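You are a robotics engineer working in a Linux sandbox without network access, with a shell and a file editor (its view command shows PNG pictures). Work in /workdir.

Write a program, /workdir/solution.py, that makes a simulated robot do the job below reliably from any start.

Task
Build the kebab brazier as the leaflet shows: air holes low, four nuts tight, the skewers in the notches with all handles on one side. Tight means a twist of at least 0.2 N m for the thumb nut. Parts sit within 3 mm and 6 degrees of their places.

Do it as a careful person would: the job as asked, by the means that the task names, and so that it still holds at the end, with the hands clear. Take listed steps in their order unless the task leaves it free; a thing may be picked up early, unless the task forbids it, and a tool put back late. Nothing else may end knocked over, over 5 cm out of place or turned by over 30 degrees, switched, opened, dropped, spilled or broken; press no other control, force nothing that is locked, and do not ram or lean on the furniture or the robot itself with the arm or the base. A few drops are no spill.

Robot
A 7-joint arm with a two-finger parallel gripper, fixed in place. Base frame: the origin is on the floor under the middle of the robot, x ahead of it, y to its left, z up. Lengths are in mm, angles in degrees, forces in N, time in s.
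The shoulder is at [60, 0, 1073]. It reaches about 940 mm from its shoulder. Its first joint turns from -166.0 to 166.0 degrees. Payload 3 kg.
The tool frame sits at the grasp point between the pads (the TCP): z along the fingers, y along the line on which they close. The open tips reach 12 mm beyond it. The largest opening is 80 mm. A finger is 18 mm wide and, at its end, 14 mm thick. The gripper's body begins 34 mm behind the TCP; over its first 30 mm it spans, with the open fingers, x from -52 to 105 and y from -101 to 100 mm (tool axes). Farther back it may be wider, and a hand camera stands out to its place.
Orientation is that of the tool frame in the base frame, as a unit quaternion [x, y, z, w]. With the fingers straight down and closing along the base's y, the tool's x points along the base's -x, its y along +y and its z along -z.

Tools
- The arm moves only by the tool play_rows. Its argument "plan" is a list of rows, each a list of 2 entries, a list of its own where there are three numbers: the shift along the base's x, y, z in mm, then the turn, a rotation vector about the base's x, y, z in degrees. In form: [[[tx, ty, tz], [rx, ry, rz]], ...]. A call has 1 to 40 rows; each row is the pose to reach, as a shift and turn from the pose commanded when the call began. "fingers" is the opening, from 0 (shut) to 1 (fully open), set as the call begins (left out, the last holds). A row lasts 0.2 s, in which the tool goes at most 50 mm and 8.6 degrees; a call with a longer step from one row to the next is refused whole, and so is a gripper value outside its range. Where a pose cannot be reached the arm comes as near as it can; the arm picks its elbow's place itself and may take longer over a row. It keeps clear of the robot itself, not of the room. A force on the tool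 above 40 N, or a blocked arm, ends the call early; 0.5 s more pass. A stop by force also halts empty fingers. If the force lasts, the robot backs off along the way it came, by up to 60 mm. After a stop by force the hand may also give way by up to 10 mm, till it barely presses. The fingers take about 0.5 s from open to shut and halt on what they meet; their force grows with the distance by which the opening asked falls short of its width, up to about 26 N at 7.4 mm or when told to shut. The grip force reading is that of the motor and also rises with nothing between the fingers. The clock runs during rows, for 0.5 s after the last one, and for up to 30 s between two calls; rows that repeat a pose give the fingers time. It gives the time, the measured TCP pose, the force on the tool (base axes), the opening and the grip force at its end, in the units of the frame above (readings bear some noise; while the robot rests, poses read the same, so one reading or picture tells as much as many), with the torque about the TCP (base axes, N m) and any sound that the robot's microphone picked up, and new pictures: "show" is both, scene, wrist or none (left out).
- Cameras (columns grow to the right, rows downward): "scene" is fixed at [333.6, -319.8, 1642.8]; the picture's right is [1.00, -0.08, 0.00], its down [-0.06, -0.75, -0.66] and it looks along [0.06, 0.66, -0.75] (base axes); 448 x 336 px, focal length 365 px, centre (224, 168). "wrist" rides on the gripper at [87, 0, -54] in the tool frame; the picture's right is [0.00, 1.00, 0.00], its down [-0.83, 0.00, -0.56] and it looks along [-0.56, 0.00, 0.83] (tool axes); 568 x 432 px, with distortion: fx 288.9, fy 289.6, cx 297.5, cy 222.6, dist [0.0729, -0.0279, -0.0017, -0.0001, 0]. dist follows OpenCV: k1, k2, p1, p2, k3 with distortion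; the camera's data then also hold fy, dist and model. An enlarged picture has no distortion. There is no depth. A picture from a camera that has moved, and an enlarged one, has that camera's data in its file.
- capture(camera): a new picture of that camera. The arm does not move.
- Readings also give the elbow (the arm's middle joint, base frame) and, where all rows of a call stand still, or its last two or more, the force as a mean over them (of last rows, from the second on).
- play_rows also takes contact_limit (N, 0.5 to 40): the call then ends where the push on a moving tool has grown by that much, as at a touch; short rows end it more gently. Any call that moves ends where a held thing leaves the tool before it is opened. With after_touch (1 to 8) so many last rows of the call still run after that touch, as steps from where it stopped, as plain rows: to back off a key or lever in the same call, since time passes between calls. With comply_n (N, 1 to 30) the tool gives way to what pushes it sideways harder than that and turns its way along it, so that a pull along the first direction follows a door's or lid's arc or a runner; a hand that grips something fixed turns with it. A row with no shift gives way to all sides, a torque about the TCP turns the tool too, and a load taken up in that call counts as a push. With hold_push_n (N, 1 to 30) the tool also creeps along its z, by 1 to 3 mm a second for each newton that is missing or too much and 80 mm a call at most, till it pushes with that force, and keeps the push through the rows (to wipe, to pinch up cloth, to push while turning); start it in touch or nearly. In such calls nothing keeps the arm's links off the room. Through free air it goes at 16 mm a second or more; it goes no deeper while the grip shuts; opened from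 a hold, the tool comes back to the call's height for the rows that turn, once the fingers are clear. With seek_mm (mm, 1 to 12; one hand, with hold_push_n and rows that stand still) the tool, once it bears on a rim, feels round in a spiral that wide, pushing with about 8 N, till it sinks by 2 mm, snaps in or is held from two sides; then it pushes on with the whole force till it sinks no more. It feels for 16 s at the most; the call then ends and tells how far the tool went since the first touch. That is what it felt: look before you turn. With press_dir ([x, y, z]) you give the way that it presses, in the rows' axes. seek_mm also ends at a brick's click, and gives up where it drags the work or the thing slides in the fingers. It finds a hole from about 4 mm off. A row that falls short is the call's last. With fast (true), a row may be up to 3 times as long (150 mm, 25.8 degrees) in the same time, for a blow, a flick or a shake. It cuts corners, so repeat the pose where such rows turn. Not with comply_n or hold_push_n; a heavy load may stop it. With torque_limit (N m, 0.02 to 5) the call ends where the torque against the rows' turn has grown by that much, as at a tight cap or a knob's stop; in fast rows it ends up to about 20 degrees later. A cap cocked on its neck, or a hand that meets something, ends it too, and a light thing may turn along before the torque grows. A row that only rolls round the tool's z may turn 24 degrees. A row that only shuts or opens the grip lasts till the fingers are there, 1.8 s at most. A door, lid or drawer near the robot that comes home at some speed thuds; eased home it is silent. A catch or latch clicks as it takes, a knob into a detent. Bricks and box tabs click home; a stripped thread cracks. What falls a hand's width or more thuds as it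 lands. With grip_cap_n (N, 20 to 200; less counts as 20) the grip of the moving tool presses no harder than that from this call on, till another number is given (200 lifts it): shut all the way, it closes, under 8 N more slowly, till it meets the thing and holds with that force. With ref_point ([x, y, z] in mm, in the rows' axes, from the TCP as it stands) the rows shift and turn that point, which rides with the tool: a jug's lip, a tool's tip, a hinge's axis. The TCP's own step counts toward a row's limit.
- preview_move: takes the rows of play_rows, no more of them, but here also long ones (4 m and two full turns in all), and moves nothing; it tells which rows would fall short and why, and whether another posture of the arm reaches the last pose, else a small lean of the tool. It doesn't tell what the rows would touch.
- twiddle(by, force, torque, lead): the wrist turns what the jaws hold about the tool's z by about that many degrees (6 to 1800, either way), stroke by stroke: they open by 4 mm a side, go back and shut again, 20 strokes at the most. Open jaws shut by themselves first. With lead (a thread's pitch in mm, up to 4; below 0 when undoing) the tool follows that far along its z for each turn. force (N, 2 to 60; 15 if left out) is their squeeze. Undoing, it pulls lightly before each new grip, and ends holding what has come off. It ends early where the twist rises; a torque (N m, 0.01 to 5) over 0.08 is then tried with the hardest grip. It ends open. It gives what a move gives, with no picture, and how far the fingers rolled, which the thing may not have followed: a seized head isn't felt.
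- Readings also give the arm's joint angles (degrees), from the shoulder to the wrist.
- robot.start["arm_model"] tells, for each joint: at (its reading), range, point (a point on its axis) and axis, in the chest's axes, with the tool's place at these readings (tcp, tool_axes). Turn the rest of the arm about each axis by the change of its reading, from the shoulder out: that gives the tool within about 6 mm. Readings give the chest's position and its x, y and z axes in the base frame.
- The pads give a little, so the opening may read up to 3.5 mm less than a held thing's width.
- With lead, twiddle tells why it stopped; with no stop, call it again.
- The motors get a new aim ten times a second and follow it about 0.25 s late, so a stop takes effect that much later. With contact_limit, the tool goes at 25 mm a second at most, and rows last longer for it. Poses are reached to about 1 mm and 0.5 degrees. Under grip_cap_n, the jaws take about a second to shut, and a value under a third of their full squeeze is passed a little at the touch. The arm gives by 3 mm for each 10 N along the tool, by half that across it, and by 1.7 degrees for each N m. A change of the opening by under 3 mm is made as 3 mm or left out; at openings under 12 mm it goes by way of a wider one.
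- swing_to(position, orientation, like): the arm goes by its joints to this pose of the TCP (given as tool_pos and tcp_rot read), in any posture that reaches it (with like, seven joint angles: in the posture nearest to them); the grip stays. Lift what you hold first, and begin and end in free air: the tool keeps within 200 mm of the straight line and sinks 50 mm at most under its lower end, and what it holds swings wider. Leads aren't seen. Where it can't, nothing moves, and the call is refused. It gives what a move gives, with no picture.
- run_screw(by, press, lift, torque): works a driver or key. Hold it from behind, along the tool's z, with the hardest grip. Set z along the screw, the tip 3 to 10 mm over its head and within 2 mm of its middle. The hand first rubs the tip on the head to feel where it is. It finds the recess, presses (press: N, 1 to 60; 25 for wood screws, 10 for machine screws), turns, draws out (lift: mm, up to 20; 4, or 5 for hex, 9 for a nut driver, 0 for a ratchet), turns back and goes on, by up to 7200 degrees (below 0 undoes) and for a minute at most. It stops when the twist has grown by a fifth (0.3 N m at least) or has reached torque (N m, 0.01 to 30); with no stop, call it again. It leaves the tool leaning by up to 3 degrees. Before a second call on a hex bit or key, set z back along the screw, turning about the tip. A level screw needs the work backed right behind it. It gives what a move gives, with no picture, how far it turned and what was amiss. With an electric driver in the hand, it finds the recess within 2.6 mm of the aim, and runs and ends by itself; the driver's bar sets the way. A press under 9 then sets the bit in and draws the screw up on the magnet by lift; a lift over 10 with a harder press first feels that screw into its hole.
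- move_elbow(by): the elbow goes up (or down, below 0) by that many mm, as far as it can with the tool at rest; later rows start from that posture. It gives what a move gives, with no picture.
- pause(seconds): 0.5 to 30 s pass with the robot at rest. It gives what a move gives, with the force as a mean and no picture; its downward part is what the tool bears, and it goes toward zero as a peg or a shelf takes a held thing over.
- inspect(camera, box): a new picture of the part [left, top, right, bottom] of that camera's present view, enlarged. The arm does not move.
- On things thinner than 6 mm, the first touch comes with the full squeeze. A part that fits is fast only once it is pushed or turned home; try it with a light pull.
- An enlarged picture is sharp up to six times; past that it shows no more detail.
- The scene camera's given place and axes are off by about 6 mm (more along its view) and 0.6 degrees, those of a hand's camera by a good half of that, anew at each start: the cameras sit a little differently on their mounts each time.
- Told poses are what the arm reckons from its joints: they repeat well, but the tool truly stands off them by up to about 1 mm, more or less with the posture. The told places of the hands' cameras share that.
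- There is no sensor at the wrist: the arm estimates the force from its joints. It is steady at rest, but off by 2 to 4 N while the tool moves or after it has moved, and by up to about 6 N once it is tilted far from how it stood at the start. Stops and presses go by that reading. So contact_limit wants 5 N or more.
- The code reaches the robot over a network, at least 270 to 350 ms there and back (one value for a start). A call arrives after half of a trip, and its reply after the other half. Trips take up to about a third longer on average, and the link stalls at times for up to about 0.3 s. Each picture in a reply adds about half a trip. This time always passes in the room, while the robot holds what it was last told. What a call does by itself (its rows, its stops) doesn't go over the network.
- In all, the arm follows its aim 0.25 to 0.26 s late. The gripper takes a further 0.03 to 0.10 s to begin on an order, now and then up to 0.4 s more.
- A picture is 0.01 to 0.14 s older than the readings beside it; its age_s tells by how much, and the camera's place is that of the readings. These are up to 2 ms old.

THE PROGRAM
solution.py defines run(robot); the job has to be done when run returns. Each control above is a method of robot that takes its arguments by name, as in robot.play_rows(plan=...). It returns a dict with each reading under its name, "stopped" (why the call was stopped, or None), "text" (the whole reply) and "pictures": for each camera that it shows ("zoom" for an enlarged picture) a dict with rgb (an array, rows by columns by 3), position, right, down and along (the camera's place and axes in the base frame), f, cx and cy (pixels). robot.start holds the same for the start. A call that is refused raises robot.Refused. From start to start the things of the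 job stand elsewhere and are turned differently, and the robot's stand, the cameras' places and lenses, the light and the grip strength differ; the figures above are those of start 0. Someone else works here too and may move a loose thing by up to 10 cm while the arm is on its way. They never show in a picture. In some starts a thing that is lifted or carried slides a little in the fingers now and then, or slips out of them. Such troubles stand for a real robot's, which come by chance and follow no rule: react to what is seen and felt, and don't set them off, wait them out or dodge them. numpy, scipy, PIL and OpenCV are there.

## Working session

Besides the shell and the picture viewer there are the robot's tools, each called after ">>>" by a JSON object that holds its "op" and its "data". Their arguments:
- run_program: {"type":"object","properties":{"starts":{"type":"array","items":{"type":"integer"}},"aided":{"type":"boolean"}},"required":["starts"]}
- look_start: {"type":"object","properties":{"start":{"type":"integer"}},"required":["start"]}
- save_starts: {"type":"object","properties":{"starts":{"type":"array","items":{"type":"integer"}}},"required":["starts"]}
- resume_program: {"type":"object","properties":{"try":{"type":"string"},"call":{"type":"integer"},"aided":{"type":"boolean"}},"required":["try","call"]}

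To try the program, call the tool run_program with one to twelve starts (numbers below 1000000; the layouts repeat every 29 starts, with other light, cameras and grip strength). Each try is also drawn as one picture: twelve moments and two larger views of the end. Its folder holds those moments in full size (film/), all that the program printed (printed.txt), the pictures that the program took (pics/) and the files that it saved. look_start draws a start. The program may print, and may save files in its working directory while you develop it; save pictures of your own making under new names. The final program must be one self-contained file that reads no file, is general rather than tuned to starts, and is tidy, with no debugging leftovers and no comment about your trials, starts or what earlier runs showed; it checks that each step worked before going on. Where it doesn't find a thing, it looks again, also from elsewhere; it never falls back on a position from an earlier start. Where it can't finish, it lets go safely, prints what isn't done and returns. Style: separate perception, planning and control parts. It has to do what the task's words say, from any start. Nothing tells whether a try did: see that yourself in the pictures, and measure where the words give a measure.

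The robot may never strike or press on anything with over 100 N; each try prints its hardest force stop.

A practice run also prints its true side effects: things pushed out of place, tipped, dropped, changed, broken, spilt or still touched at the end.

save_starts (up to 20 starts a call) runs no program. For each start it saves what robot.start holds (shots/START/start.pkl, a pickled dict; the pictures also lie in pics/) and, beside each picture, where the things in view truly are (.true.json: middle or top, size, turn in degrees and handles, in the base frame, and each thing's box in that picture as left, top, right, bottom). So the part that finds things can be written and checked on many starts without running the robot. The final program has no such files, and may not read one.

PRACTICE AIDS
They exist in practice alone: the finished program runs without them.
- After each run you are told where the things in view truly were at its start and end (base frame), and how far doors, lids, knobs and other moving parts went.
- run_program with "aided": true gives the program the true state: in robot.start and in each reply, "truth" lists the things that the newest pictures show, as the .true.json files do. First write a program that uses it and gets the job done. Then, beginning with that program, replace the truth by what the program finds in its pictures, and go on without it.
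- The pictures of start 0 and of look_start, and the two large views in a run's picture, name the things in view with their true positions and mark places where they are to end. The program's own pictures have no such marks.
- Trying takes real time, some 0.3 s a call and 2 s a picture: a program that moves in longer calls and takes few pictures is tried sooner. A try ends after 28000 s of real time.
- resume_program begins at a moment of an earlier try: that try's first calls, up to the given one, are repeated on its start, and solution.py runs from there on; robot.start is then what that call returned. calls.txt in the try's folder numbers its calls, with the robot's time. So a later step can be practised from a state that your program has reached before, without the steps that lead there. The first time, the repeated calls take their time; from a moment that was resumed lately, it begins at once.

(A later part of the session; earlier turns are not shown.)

View /workdir/tmp/a.png

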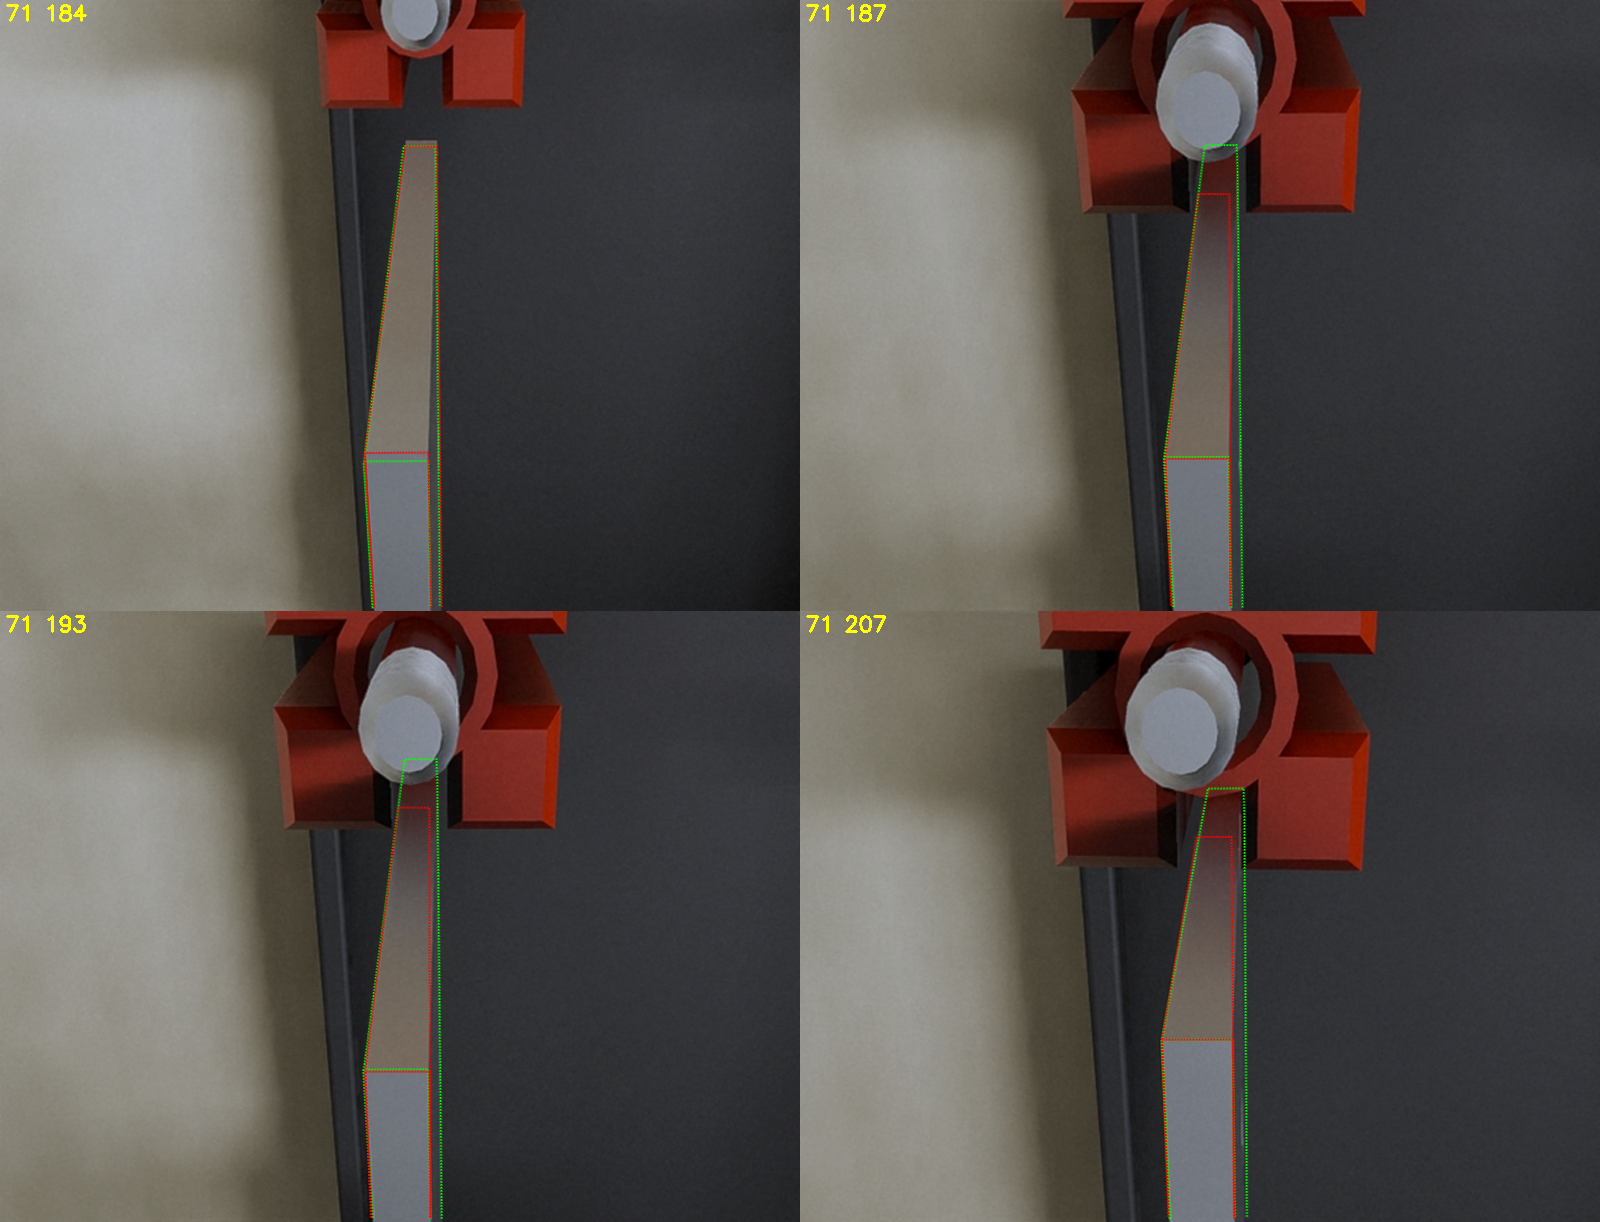

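```bash
cd /workdir && wc -l src/*.py && ls runs | tail -15 && cp -r src tmp/src_ctx10_start
```

```text
    20 src/00_head.py
   191 src/10_geometry.py
    78 src/15_colours.py
   205 src/20_parts.py
   219 src/30_camera.py
    91 src/35_search.py
    74 src/40_calibration.py
   191 src/45_scene.py
    84 src/47_tracking.py
   178 src/48_fallen.py
    83 src/50_kinematics.py
    72 src/55_grips.py
   418 src/60_planner.py
   117 src/70_arm.py
    78 src/75_survey.py
   302 src/80_handler.py
   125 src/90_builder.py
  2526 total
039_start73
039_start74
039_start75
039_start76
039_start77
040_start62
040_start67
040_start71
040_start73
040_start76
040_start77
040_start87
040_start88
040_start89
040_start90
```

```bash
cd /workdir && cat src/80_handler.py
```

```text
# ----------------------------------------------------------------------------
# Control: taking things and setting them down
# ----------------------------------------------------------------------------

class Handler:
    """Carries out plans, and keeps the scene up to date as it does."""

    HOVER = ROD_TOP + 9
    LOW_HOVER = 25.0
    SEEN = 0.35
    SEEN_AGAIN = {GRATE: 0.8, RAIL: 0.8, SKEWER: 0.6}
    SEATED = 4.5
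    HANGING = 3.2
    ASTRAY = 2.2
    OFFSETS = [(0, 0), (0, 0), (0, 1.6), (0, -1.6), (2, 0), (-2, 0)]
    SLOT_OFFSETS = [(0, across) for across in (0, 0, 1.4, -1.4, 2.8, -2.8, 4.2, -4.2)]
    TWISTS = (0.3, 0.3, 0.3, 0.3, 0.25, 0.22)

    def __init__(self, arm, eye, planner):
        self.arm = arm
        self.eye = eye
        self.planner = planner
        self.scene = planner.scene
        self.held = None
        self.in_hand = np.eye(4)

    @property
    def load(self):
        return NOTHING if self.held is None else self.held.kind.solid.at(self.in_hand)

    def check_hold(self):
        if self.held is not None:
            self.held.pose = self.arm.pose @ self.in_hand
            if self.arm.opening < 1.0:
                thing, self.held = self.held, None
                thing.fallen = True
                raise Setback(f"the {thing.kind.name} slipped out", thing)

    def slide(self, tool, speed=120.0, **options):
        self.arm.slide(tool, speed, **options)
        self.check_hold()

    def rise(self):
        if self.planner.aloft(self.arm.aim, self.load)[2, 3] > self.arm.aim[2, 3] + 1:
            if self.held is None and not is_under(self.arm.aim, backed(self.arm.aim, APPROACH)):
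                self.slide(backed(self.arm.aim, APPROACH), 60)
            self.slide(self.planner.aloft(self.arm.aim, self.load))

    def travel(self, tool):
        for stop in self.planner.route(self.arm.joints, tool, self.load, self.arm.opening):
            self.arm.swing(stop)
            self.check_hold()
            if self.arm.stopped:
                raise Setback("the arm was stopped on its way")

    def carry(self, tool):
        """Take the held thing to a pose: low over the table, or else by the arm's joints."""
        way = self.planner.low_way(self.arm.joints, tool, self.load, self.arm.opening)
        if way is not None:
            self.slide(shift(z=way[0][2, 3] - self.arm.aim[2, 3]) @ self.arm.aim)
            self.arm.trace(way[1:] + way[-1:])
            self.check_hold()
        if way is None or self.arm.stopped or np.abs(self.arm.joints - self.arm.kinematics.solve(tool)).max() > 35:
            self.rise()
            self.travel(self.planner.aloft(tool, self.load))
        self.slide(tool)

    def sight(self, thing, search, before=None):
        """Update a thing's pose from a new picture; gives how well it shows. It should show about as well as before."""
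        view = self.eye.look()
        if thing.carrier is self.scene.rack:
            self.watch_carrier(thing.carrier, view)
        fit = track_standing(self.scene, thing, [view], search)
        if fit.support < self.SEEN or fit.count < 15:
            raise Setback(f"the {thing.kind.name} is not where it was", thing)
        self.scene.move(thing, fit.pose)
        if before is not None and thing.kind in self.SEEN_AGAIN and (
                fit.support < before * self.SEEN_AGAIN[thing.kind] or end_support(self.scene, thing, view) < self.SEEN):
            raise Setback(f"the {thing.kind.name} seems to have been moved", thing)
        return fit.support

    def reach(self, plan):
        """Bring the open fingers round a thing; gives the pose that they are to have there."""
        thing, grip = plan.thing, plan.grip
        on_thing = inverse(thing.pose) @ plan.pick.tool
        self.travel(self.planner.aloft(backed(plan.pick.tool, APPROACH), thing.kind.solid.at(inverse(grip.tool))))
        support = self.sight(thing, 7)
        self.slide(backed(thing.pose @ on_thing, APPROACH), opening=plan.pick.opening)
        self.sight(thing, 3, None if thing.failed_grips else support)
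        tool = plan.pick.tool if plan.action is TIGHTEN else thing.pose @ on_thing
        self.slide(backed(tool, APPROACH - 10))
        self.slide(backed(tool, -grip.sink), 40, contact_limit=8)
        if distance(self.arm.pose, tool) > 4:
            raise Setback(f"the hand did not get round the {thing.kind.name}", thing)
        if self.arm.stopped and not grip.sink:
            self.slide(backed(self.arm.aim, 1.5))
        return tool

    def grasp(self, plan):
        tool, width = self.reach(plan), plan.grip.width
        if plan.grip.sink:
            self.arm.pinch()
        else:
            self.arm.set_opening(0)
        if not max(0.6 * width - 0.5, width - 6) < self.arm.opening < width + 2.5:
            self.slide(backed(self.arm.aim, plan.grip.sink))
            self.arm.set_opening(plan.pick.opening)
            raise Setback(f"the fingers did not close on the {plan.thing.kind.name}", plan.thing)
        miss = transform(inverse(self.arm.pose), tool[:3, 3])
        self.in_hand = shift(miss[0], 0, miss[2]) @ inverse(plan.grip.tool)

    def lift(self, thing):
        self.scene.things.remove(thing)
        self.held, thing.carrier, thing.stand = thing, None, thing.pose
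        self.slide(shift(z=22) @ self.arm.aim, 40)

    def watch_load(self):
        """Take note of how the held thing lies between the pads; gives by how many degrees it has swung."""
        kind, corners = self.held.kind, np.vstack(self.load.corners())
        if kind is SKEWER:
            return 0.0
        if kind in (GRATE, RAIL) or self.arm.opening > 40:
            view = self.eye.look()
        else:
            view = self.eye.look_closely(transform(self.arm.pose, corners[corners[:, 0] > -15] if kind in PLATES else corners))
        fit = track_held(self.scene, self.held, view, self.arm.pose)
        if fit.support < 0.55 or fit.count < 15:
            return 0.0
        before, self.in_hand = self.in_hand, inverse(self.arm.pose) @ fit.pose
        self.check_hold()
        return rotation_between(before, self.in_hand)[1]

    def watch_carrier(self, carrier, view):
        """Where the base or the rack seems to stand from here."""
        asides = (0, 10, -10) if carrier is self.scene.rack else ()
        fit = track_carrier(self.scene, carrier, [view], self.load.at(self.arm.pose), asides)
        if fit.tried > 60 and fit.support < 0.2:
            raise Setback(f"the {carrier.kind.name} is not where it was", carrier)
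        if fit.count < 40 or fit.support < 0.6:
            return carrier.pose
        if distance(fit.pose, carrier.pose) > 1.8 or angle(fit.pose, carrier.pose) > 0.6:
            self.scene.move(carrier, fit.pose)
        return fit.pose

    def hoisted(self, tool, level):
        """The pose straight over or under another in which the load's lowest point is at a level."""
        return shift(z=level - lowest(self.load.at(tool))) @ tool

    def hover(self, place, offset, level):
        """Hold the thing over a place, moved along and across it; gives the tool's pose down there."""
        tool = place @ inverse(self.in_hand)
        tool = pose(offset[0] * np.cross(UP, place[:3, 1]) + offset[1] * place[:3, 1]) @ tool
        self.slide(self.hoisted(tool, level))
        return tool

    def lower(self, tool, push):
        """Go down till the held thing meets something; gives how far over the goal that was."""
        self.slide(shift(z=-2.5) @ tool, 30, contact_limit=push)
        return self.arm.pose[2, 3] - tool[2, 3]

    def enter(self, tool):
        """Start a plate into its posts. An end that catches only swings it, too lightly to be felt."""
        self.lower(shift(z=WALL - 7) @ tool, 6)
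        return self.watch_load()

    def urge(self, tool, reach):
        """Go on from a touch short of a seat; tells whether the thing got there."""
        if self.held.kind not in (POST, RAIL, NUT):
            return self.lower(tool, 11) < reach
        for _ in range(2):
            start = self.arm.pose[2, 3]
            self.arm.feel(3)
            self.check_hold()
            if self.arm.pose[2, 3] - tool[2, 3] < reach or self.arm.pose[2, 3] > start - 2:
                break
        return self.arm.pose[2, 3] - tool[2, 3] < reach

    def insert(self, place, carrier):
        """Lower the held thing to a place, feeling about for the way in."""
        kind, seating, along = self.held.kind, carrier is self.scene.base, 0.0
        reach = self.SEATED + (5.5 if kind in PLATES or seating and kind is NUT else 0)
        level = self.scene.table + self.HOVER if carrier else lowest(kind.solid.at(place)) + self.LOW_HOVER
        for offset in np.array(self.OFFSETS if seating else self.SLOT_OFFSETS if carrier else [(0, 0)]):
            self.hover(place, offset + (along, 0), level)
            self.watch_load()
            tool = self.hover(place, offset + (along, 0), level)
            swing = self.enter(tool) if seating and kind in PLATES else 0.0
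            if abs(swing) > 2.5:
                along = -np.sign(swing * tool[:3, 1] @ place[:3, 1])
            elif self.lower(tool, 6) < reach or seating and self.urge(tool, reach):
                return
            self.slide(self.hoisted(self.arm.aim, level))
        raise Setback(f"the {kind.name} does not go in", *filter(None, [carrier]))

    def deliver(self, hold, carrier):
        thing, place = self.held, hold.frame
        self.carry(self.planner.aloft(hold.tool, self.load) if carrier else shift(z=self.LOW_HOVER) @ hold.tool)
        if carrier is not None:
            on_carrier, view = inverse(carrier.pose) @ place, self.eye.look()
            if carrier is self.scene.rack:
                on_carrier = in_slot(thing.kind, on_carrier)
            place = self.watch_carrier(carrier, view) @ on_carrier
            if thing.kind in PLATES and carrier is self.scene.base:
                place = track_slots(self.scene, place, view, self.load.at(self.arm.pose))
        self.insert(place, carrier)
        self.release(hold.opening)
        thing.pose = pose(thing.pose[:3, 3], place[:3, :3]) if thing.kind is NUT else place
        thing.carrier = carrier

    def release(self, opening):
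        self.scene.things.append(self.held)
        self.held = None
        self.arm.set_opening(opening)

    def let_go(self):
        """Set the held thing down on whatever lies under it."""
        self.lower(self.hoisted(self.arm.aim, self.scene.table), 8)
        self.release(self.arm.opening + 12)

    def inspect(self, thing):
        """Check that a thing has stayed where it was let go of."""
        fit = track_standing(self.scene, thing, [self.eye.look()], 6 if thing.kind is SKEWER or thing.carrier is self.scene.rack else 4)
        if fit.support < self.SEEN:
            raise Setback(f"the {thing.kind.name} did not stay in place", thing)
        if thing.carrier is not self.scene.base:
            thing.pose = fit.pose
        elif thing.kind in (GRATE, SKEWER) and distance(fit.pose, thing.pose) > self.ASTRAY:
            thing.pose, thing.carrier = fit.pose, None
            raise Setback(f"the {thing.kind.name} lies off its place")

    def press_home(self, rail):
        """Press on a rail toward each end, since one may hang on the shoulder of its rod; tells whether both are down."""
        over, gaps = shift(z=22) @ self.arm.aim, []
        self.slide(over)
        self.arm.set_opening(0)
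        for x in both(1.5 * NOTCH_PITCH):
            ready = pose(x * rail.pose[:3, 0]) @ over
            tool = shift(z=rail.pose[2, 3] + RAIL.size[2] - lowest(finger_solid(0).at(ready))) @ ready
            self.slide(ready)
            if self.lower(tool, 8) > self.HANGING:
                self.arm.feel(3)
            gaps.append(self.arm.pose[2, 3] - tool[2, 3])
            self.slide(ready)
        return max(gaps) < self.HANGING

    def transfer(self, plan):
        thing, origin = plan.thing, plan.thing.carrier
        self.grasp(plan)
        self.lift(thing)
        try:
            self.deliver(plan.place, plan.outcome.carrier)
        except Setback as setback:
            if self.held is not None:
                setback.suspects += (thing,)
                self.deliver(plan.pick, origin)
            raise
        if plan.action is SEAT and thing.kind is RAIL and not self.press_home(thing):
            thing.carrier = None
            raise Setback("a rail does not lie flat")
        self.rise()
        if plan.action is TURN:
            thing.pose = plan.outcome.pose
        else:
            thing.fallen = False
            self.inspect(thing)

    def tow(self, plan):
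        self.grasp(plan)
        start = self.arm.pose
        self.slide(pose((plan.place.tool - plan.pick.tool)[:3, 3]) @ self.arm.aim, 20, contact_limit=20)
        self.scene.move(self.scene.rack, pose((self.arm.pose - start)[:3, 3] * (1, 1, 0)) @ self.scene.rack.pose)
        self.arm.set_opening(plan.place.opening)
        self.rise()

    def tighten(self, plan):
        """Screw a nut down till the twist rises; last with less twist, in case the jaws slip before that."""
        nut = plan.thing
        self.reach(plan)
        seat = min((self.scene.base.pose @ each for each in SEATS[NUT]), key=lambda each: distance(each, nut.pose))
        lowest_grip, idle = (seat @ plan.grip.tool)[2, 3] + 1, False
        for index, twist in enumerate(self.TWISTS):
            self.arm.twiddle(by=1800, lead=1, torque=twist)
            nut.tight = "torque" in (self.arm.stopped or "")
            idle = index > 0 and self.arm.pose[2, 3] > lowest_grip + NUT_TRAVEL - 2
            if nut.tight or idle:
                break
            self.slide(downward((*plan.pick.tool[:2, 3], max(self.arm.pose[2, 3], lowest_grip)), yaw_of(self.arm.pose)), 40)
        self.rise()
        if idle and not nut.tight:
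            nut.carrier = None
            raise Setback("a nut does not catch on its thread")
        nut.pose = seat
        if not nut.tight:
            raise Setback("a nut does not come tight", nut)
        self.inspect(nut)

    def carry_out(self, plan):
        try:
            {TOW: self.tow, TIGHTEN: self.tighten}.get(plan.action, self.transfer)(plan)
        except Setback:
            plan.thing.failed_grips.append(plan.grip)
            raise
```

```bash
cd /workdir && cat src/90_builder.py src/47_tracking.py src/48_fallen.py
```

```text
# ----------------------------------------------------------------------------
# The job
# ----------------------------------------------------------------------------

class Builder:
    """Works through the leaflet's steps, and looks into whatever goes wrong."""

    PATIENCE = 12
    REPEATS = 4
    MOST_MOVES = 40

    def __init__(self, robot):
        self.arm = Arm(robot)
        self.eye = Eye(robot, self.arm)
        self.surveyor = Surveyor(robot, self.arm, self.eye)
        self.scene = self.surveyor.survey()
        self.planner = Planner(self.arm.kinematics, self.scene)
        self.handler = Handler(self.arm, self.eye, self.planner)
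        self.suspects = []

    def look_from(self, tools):
        views = []
        for tool in tools:
            tool = max(tool, self.planner.aloft(tool), key=lambda each: each[2, 3])
            if self.arm.kinematics.solve(tool) is not None:
                self.handler.travel(tool)
                if self.arm.opening < Arm.FULL_OPENING - 2:
                    self.arm.set_opening(Arm.FULL_OPENING)
                views.append(self.eye.look())
        return views

    def look_round(self, place):
        azimuth = self.arm.kinematics.azimuth(place)
        centre = np.r_[place[:2], self.scene.table] - max(self.arm.kinematics.radius(place) - 720, 0) * heading(azimuth)
        return self.look_from(downward(centre + (0, 0, 240) + 20 * heading(azimuth + yaw), azimuth + yaw, 14)
                              for yaw in (345, 270, 180, 95))

    def look_into(self, suspect):
        """Find a thing anew: where it was, else anywhere on the table."""
        review(self.scene, self.look_round(suspect.centre), suspect)
        if self.scene.lost:
            centre = self.scene.base.pose[:3, 3]
            views = self.look_from(self.surveyor.station_poses(MAIN_STATIONS + SPARE_STATIONS, centre))
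            for thing in seek_lost(self.scene, views, centre, 750):
                review(self.scene, self.look_round(thing.centre), thing)

    def clear_hand(self):
        if self.handler.held is not None:
            self.suspects.append(self.handler.held)
            self.handler.let_go()
        self.handler.rise()

    def advance(self, step):
        """Make one move toward the end of a step."""
        self.clear_hand()
        while self.suspects:
            self.look_into(self.suspects[0])
            self.suspects = [thing for thing in self.suspects if thing is not self.suspects[0]]
        if self.planner.is_open(step):
            plan = self.planner.next_move(step)
            if plan is None:
                raise Setback(f"no {step.name} can be taken", *self.scene.loose(step), *self.scene.lost)
            self.handler.carry_out(plan)
            self.suspects += {TURN: [plan.thing], TOW: [self.scene.rack]}.get(plan.action, [])

    def do_step(self, step):
        reasons = []
        for _ in range(self.MOST_MOVES):
            if not self.suspects and not self.planner.is_open(step):
                return
            try:
                self.advance(step)
            except Setback as setback:
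                self.note(setback)
                reasons.append(str(setback))
                if len(reasons) > self.PATIENCE or reasons.count(reasons[-1]) > self.REPEATS:
                    raise
        raise Setback(f"the {step.name}s take too many moves")

    def note(self, setback):
        self.suspects += setback.suspects

    def check_work(self):
        """Look at the finished brazier from all sides; tells whether its top is still as it was put."""
        views = self.look_round(self.scene.base.centre)
        follow_carrier(self.scene, self.scene.base, views)
        for thing in self.scene.of_kind(NUT, SKEWER):
            fit = track_standing(self.scene, thing, views, 5)
            if fit.support < Handler.SEEN:
                self.suspects.append(thing)
            elif thing.kind is SKEWER and distance(fit.pose, thing.pose) > Handler.ASTRAY:
                thing.pose, thing.carrier = fit.pose, None
        return not self.suspects and not self.scene.loose(SKEWER)

    def build(self):
        for _ in range(3):
            for step in STEPS:
                self.do_step(step)
            if self.check_work():
                return
        raise Setback("the finished brazier does not look right")

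    def withdraw(self):
        """Set down what is held and take the hand away from the work."""
        try:
            self.clear_hand()
        except Setback:
            self.arm.set_opening(self.arm.opening + 12)

    def undone(self):
        places = [f"{len(self.scene.vacant(kind))} {kind.name}(s) not in place" for kind in STEPS if self.scene.vacant(kind)]
        return places + ["a nut not tight" for _ in self.planner.slack_nuts()]


def run(robot):
    try:
        builder = Builder(robot)
    except Setback as setback:
        print(f"Nothing is built: {setback}.")
        return
    try:
        builder.build()
    except Setback as setback:
        builder.withdraw()
        print(f"Not done: {setback}.", *builder.undone(), sep="\n")
# ----------------------------------------------------------------------------
# Perception: following a known thing from close by
# ----------------------------------------------------------------------------

def is_slotted(thing, rack):
    skin = transform(inverse(rack.pose), thing.skin)
    foot = skin[skin[:, 2] < RACK.size[2] - 4]
    return (thing.kind in PLATES and len(foot) > 10 and np.abs(wrap(foot[:, 1], SLOT_PITCH)).mean() < 7
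            and np.all(np.abs(foot.mean(0)[:2]) < RACK.size[:2] / 2)
            and abs(thing.pose[:3, 1] @ rack.pose[:3, 1]) > 0.96)


def track_standing(scene, thing, views, search, held=NOTHING):
    """The fit of a thing that should still be about where it was. A plate in the rack may lean to either side."""
    kind = thing.kind
    toppled = tilt_of(thing.pose) > 12
    features = kind.marks if toppled else kind.details if scene.is_over_base(thing) else kind.features
    if is_slotted(thing, scene.rack):
        pivot = pose(thing.skin[np.argsort(thing.skin[:, 2])[:20]].mean(0), scene.rack.pose[:3, :3])
        spread = (search, 0.7, 0, 0.6 * search, 0, 0.5)
        steps = [move(x=way * search) for move in (shift, turn) for way in both(0.8)]
    else:
        pivot = level_pose(*thing.centre, yaw_of(thing.pose))
        spread = (search, search, 0, 0, 0, {POST: 8.0, NUT: 8.0 * toppled}.get(kind, 1.5))
        steps = [pose(0.8 * search * heading(way)) for way in range(0, 360, 90)]
    pivot, others = inverse(thing.pose) @ pivot, (scene.solid(thing) + held).grown(-0.5)
    fits = [fit_pose(views, features, thing.pose, spread, search, pivot, others)]
    for step in steps if fits[0].support < 0.7 else ():
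        fits.append(fit_pose(views, features, thing.pose @ pivot @ step @ inverse(pivot), spread, search / 2, pivot, others))
    return max(fits, key=lambda fit: fit.count * (1.15 if fit is fits[0] else 1))


def end_support(scene, thing, view):
    """The share of a thing's crosswise edges that show. Its sides look the same wherever it has slid along them."""
    found = []
    for feature in thing.kind.features:
        points, pixels, normals = outline(view, feature.shape, thing.pose, scene.solid(thing), 2.0)
        lengthwise = unit(view.project(transform(thing.pose @ shift(1), points)) - pixels)
        crosswise = np.abs(np.sum(lengthwise * normals, axis=1)) > 0.7
        found += list(np.isfinite(find_edges(view, feature.colour, pixels[crosswise], normals[crosswise], 2.5)))
    return np.mean(found) if len(found) > 5 else 1.0


def track_carrier(scene, carrier, views, held=NOTHING, asides=()):
    """The fit of the base, the rack or the skewers' rest; where it may have moved aside, its rim is sought first."""
    features, others = carrier.kind.features, scene.solid(carrier) + held

    def fit(shown, start, search):
        return fit_pose(views, shown, start, np.array([1, 1, 0, 0, 0, 0.3]) * search / 3, search, others=others)

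    starts = [carrier.pose] + [fit(features[:1], carrier.pose @ shift(y=aside), 13).pose for aside in asides]
    return max((fit(features, start, 3) for start in starts), key=lambda each: each.count)


def track_slots(scene, place, view, held):
    """A plate's place, moved to where its two posts truly stand."""
    posts = sorted(scene.of_kind(POST), key=lambda post: distance(post.pose, place))[:2]
    ends, seen = [], []
    for post in posts:
        ends.append(place @ shift(transform(inverse(place), post.centre)[0]))
        fit = track_standing(scene, post, [view], 2, held)
        trust = fit.count / (fit.count + 8) * (fit.support > 0.5 and distance(fit.pose, ends[-1]) < 4)
        seen.append(blend(ends[-1], fit.pose, trust)[:3, 3])
    skew = bearing(seen[1] - seen[0]) - bearing((ends[1] - ends[0])[:3, 3])
    return level_pose(*np.mean(seen, axis=0), yaw_of(place) + skew)


def track_held(scene, thing, view, tool):
    """The fit of a thing between the pads, where it may have slid and swung."""
    kind, pivot = thing.kind, inverse(thing.pose) @ tool
    features, others = kind.details, scene.solid()
    if roll_of(pivot) > 45:
        return max((fit_pose([view], kind.marks, tool @ turn(x=roll) @ inverse(pivot), (2, 0.4, 2, 4, 4, 1), 4, pivot, others)
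                    for roll in (0, 5, -5, 10, -10)), key=merit)

    def likelihood(fit):
        moved = inverse(tool) @ fit.pose @ pivot
        return fit.support - 0.005 * (distance(moved, np.eye(4)) + angle(moved, np.eye(4)))

    starts = [tool @ shift(x, 0, z) @ turn(y=swing) @ inverse(pivot) for swing in (0, 2.5, -2.5, 5, -5)
              for x, z in ((0, 0), (2, 0), (-2, 0), (4, 0), (-4, 0), (0, 3), (0, 6), (0, 9))]
    rough = max((fit_pose([view], features, start, (1, 0.4, 1, 0.3, 1, 0.3), 1.5, pivot, others) for start in starts),
                key=likelihood)
    return fit_pose([view], features, rough.pose, (3, 0.4, 5, 0.3, 3, 0.3), 0.5, pivot, others)
# ----------------------------------------------------------------------------
# Perception: finding a thing that has fallen or been moved, however it lies
# ----------------------------------------------------------------------------

Fall = namedtuple("Fall", "attitudes variants likenesses")


def leanings(rolls, pitches):
    return [turn(y=pitch) @ turn(x=roll) for roll, pitch in product(rolls, pitches)]


def slides(*lengths):
    return [shift(length) for length in lengths]


FLIP = leanings((0, 180), [0])
ROLLS = leanings(range(0, 360, 15), [0])
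HOLES_HIGH = [shift(z=36) @ turn(x=180)]
RAIL_ROLLS = leanings((0, 20, -20, 45, -45, 90, -90, 124, -124), [0])
NUT_TURNS = FLIP + [turn(z=yaw) @ turn(y=80) for yaw in range(0, 360, 45)]
POST_TURNS = [turn(z=roll) for roll in (0, 30, 60)]
FALLS = {POST: Fall(leanings([0], (0, 40, 70, 90)), POST_TURNS, POST_TURNS),
         LONG_PLATE: Fall(leanings([90], range(0, 41, 5)), ROLLS, slides(0, 22, -22, 44, -44) + HOLES_HIGH),
         SHORT_PLATE: Fall(leanings([90], range(0, 91, 15)), ROLLS, slides(0, 26, -26) + HOLES_HIGH),
         GRATE: Fall(leanings((0, 20, 40), (0, 12, -12, 25, -25)), slides(0, 4, -4), slides(0, 12, -12, 24, -24)),
         RAIL: Fall(leanings([0], (0, 7, 15, 25, 40)), RAIL_ROLLS, RAIL_ROLLS + slides(12, -12, 38, -38, 76, -76)),
         NUT: Fall(FLIP, NUT_TURNS, NUT_TURNS),
         SKEWER: Fall(leanings([0], (0, 15, 35, 60)), [turn(), turn(z=180)], leanings([0], (0, 5, -5, 10, -10)))}


REPOSES = {POST: [POST.resting(turn(y=tilt)) for tilt in (0, 90)],
           GRATE: [np.eye(4)],
           RAIL: [RAIL.resting(turn(x=roll)) for roll in (0, 90, 124)],
           NUT: [NUT.resting(turn(y=tilt)) for tilt in (0, 73, 180)],
           SKEWER: SKEWER.stances[:1],
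           **{kind: [kind.resting(turn(x=90))] for kind in PLATES}}


def seek_fallen(scene, kind, space, hints=(), tries=5):
    """The best free fit of a kind of thing: at the hinted poses, or where its colour shows unaccounted for."""
    fall, others = FALLS[kind], scene.solid().grown(-1)
    middle = kind.patches[0].solid.frames[:, :3, 3].mean(0)
    swing = float(np.clip(1200 / kind.size.max(), 6, 25))
    spread = {NUT: (7, 7, 7, 25, 25, 0), SKEWER: (7, 7, 7, 0, 10, 10)}.get(kind, (7, 7, 7, 15, swing, swing))

    def fit(start, search):
        views = nearest_views(space.views, transform(start, middle))
        found = fit_pose(views, kind.marks, start, spread, search, pose(middle), others)
        skin = transform(found.pose, kind.skin)
        sunk = (skin[:, 2] < scene.table - 6) | others.grown(-2).contains(skin)
        return found if sunk.mean() < 0.1 else found._replace(count=0)

    def best(start, changes, search):
        return max((fit(start @ about(middle, change), search) for change in changes), key=merit)

    hinted = max((fit(hint, 5) for hint in hints), key=merit, default=None)
    fits = [best(hinted.pose, fall.likenesses, 4)] if hinted else []
    guesses = [guess for attitude in fall.attitudes
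               for guess in space.search(kind.patches, kind.resting(attitude), 1, 0.2, lifts=14, count=3)]
    guesses = [guess for _, guess in sorted(guesses, key=lambda entry: -entry[0])]
    for attempt in range(tries):
        if not guesses or attempt and any(each.support > 0.75 and each.count > kind.size.max() for each in fits):
            break
        guess = guesses.pop(0)
        fits.append(best(best(guess, fall.variants, 7).pose, fall.likenesses, 4))
        guesses = [other for other in guesses if distance(other, guess) > 10 or angle(other, guess) > 15]
    return max(fits, key=merit, default=Fit(np.eye(4), 0, 0))


def levelled(kind, frame):
    """A round thing's pose, turned about its own axis till its y lies level."""
    if kind is SKEWER:
        return frame @ turn(x=np.degrees(np.arctan2(-frame[2, 1], frame[2, 2])))
    return frame @ turn(z=np.degrees(np.arctan2(frame[2, 1], frame[2, 0]))) if kind is NUT else frame


def reposed(scene, kind, fit, views):
    """A fit set down on the bare table in an attitude that is stable there, if the pictures agree."""
    others, frame = scene.solid().grown(-1), levelled(kind, fit.pose)
    centre, levels = transform(frame, kind.middle), []
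    propped = others.gap(transform(frame, kind.skin).T) < 6
    for repose in REPOSES[kind]:
        upward = max((twin[:3, :3] @ repose[2, :3] for twin in kind.twins(frame)), key=lambda way: way[2])
        slant = np.degrees(np.arccos(min(upward[2], 1)))
        drop = centre[2] - scene.table - transform(repose, kind.middle)[2]
        if slant < (18 if propped else 35) and abs(drop) < 12:
            laid = shift(z=-drop) @ about(centre, turn(*slant * unit(np.cross(upward, UP)))) @ frame
            level = fit_pose(nearest_views(views, centre), kind.marks, laid, (6, 6, 0, 0, 0, 5), 6,
                             inverse(laid) @ pose(centre - drop * UP), others)
            if level.count > 0.75 * fit.count and not others.grown(-2).contains(transform(level.pose, kind.skin)).any():
                levels.append(level)
    return max(levels, key=merit, default=fit)


def is_seated(kind, frame, seat):
    along, across, up = transform(inverse(seat), transform(frame, kind.middle)) - kind.middle
    raised = NUT_TRAVEL + 5 if kind is NUT else 0
    return (np.hypot(along, across) < (2.5 if kind in (GRATE, SKEWER) else 4) and -4 < up < 3.5 + raised
            and min(angle(frame, twin) for twin in kind.twins(seat)) < (12 if kind in (NUT, POST) else 5))


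def stood_in_slot(kind, frame, rack):
    """A plate's pose with its foot in the rack's nearest slot, leaning so that its top edge stays where it is."""
    upright = rack.pose @ in_slot(kind, inverse(rack.pose) @ frame)
    aside = transform(inverse(upright) @ frame, kind.size * UP)[1]
    return upright @ turn(x=-np.degrees(aside / kind.size[2]))


def settle(scene, thing, frame, views):
    """Take a lost thing back into the scene at a pose: in a seat, in the rack, on the table or anyhow."""
    kind = thing.kind
    thing.pose, thing.carrier, thing.tight = levelled(kind, frame), None, False
    seats = [seat for seat in scene.vacant(kind) if is_seated(kind, thing.pose, seat)]
    if seats:
        thing.pose, thing.carrier = (pose(frame[:3, 3], seats[0][:3, :3]) if kind is NUT else seats[0]), scene.base
    elif kind in PLATES:
        thing.carrier = scene.rack if is_slotted(thing, scene.rack) else None
        if thing.carrier and tilt_of(frame) < 12:
            thing.pose = stood_in_slot(kind, frame, scene.rack)
    elif kind is not SKEWER and tilt_of(frame) < 12 and abs(frame[2, 3] - scene.table) < 5:
        upright = scene.examine(kind, scene.laid(thing.pose, np.eye(4)), views)
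        if kind in (NUT, POST) or tilt_of(frame) < 4:
            thing.pose = upright.pose
    thing.fallen |= kind is not SKEWER and tilt_of(thing.pose) > 12
    scene.lost.remove(thing)
    scene.things.append(thing)


def seek_lost(scene, views, centre, reach):
    """Seek the lost things round a point; gives those that were found."""
    found = []
    for thing in list(scene.lost):
        space = ColourSpace(views, np.r_[centre[:2], scene.table], reach, 140, known=scene.things, quorum=2.5)
        slots = [scene.rack.pose @ slot for kind, slot in RACK_LOAD if kind is thing.kind]
        usual = [place for place in [thing.stand] + scene.vacant(thing.kind) + slots
                 if all(distance(place, other.pose) > 10 for other in scene.of_kind(thing.kind))]
        fit = reposed(scene, thing.kind, seek_fallen(scene, thing.kind, space, [thing.pose] + usual), views)
        plain = max((track_standing(scene, Thing(thing.kind, place), nearest_views(views, place[:3, 3]), 6)
                     for place in usual + [fit.pose] * bool(fit.count and tilt_of(fit.pose) < 12)), key=merit, default=fit)
        if plain.count > 40 and plain.support > max(0.6, fit.support - 0.1):
            fit = plain
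        if fit.support > 0.5 and fit.count > max(40, 0.6 * thing.kind.size.max()):
            settle(scene, thing, fit.pose, views)
            found.append(thing)
    return found


def follow_carrier(scene, carrier, views):
    """Bring the pose of the base, the rack or the skewers' rest up to date."""
    kind = carrier.kind
    fit = track_carrier(scene, carrier, nearest_views(views, carrier.centre), asides=(0, 10, -10, 22, -22))
    if fit.tried > 150 and fit.support < 0.45:
        rest = scene.supposing([carrier, *scene.riders(carrier)])
        space = ColourSpace(views, carrier.pose[:3, 3], 260, 30, known=rest.things)
        fits = [track_carrier(rest, Thing(kind, guess), nearest_views(views, guess[:3, 3]), asides=(0, 10, -10))
                for _, guess in space.search(kind.patches[:1], np.eye(4), kind.folds, count=3)]
        fit = max([fit] + fits, key=merit)
    if fit.count > 100 and fit.support > 0.35:
        scene.move(carrier, min(kind.twins(fit.pose), key=lambda twin: angle(twin, carrier.pose)))


def review(scene, views, suspect):
    """Find a suspect thing anew, and with it all round it that is no longer as it was."""
    place = suspect.centre
    if suspect.kind in STEPS:
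        scene.forget(suspect)
    near = [thing for thing in scene.things if thing.solid.gap(suspect.skin.T) < 115]
    for thing in near:
        if thing.kind in (BASE, RACK, REST):
            follow_carrier(scene, thing, views)
    for thing in near:
        if thing.kind in STEPS and (thing.carrier is not scene.base or thing.kind is suspect.kind):
            fit = track_standing(scene, thing, nearest_views(views, thing.centre), 7 if thing.carrier is scene.rack else 4)
            if fit.tried > 40 and fit.support < {scene.base: 0.35, scene.rack: 0.5, None: 0.65}[thing.carrier]:
                scene.forget(thing)
            elif fit.tried > 40 and thing.carrier is not scene.base:
                thing.pose = fit.pose
    seek_lost(scene, views, place, 330)
```

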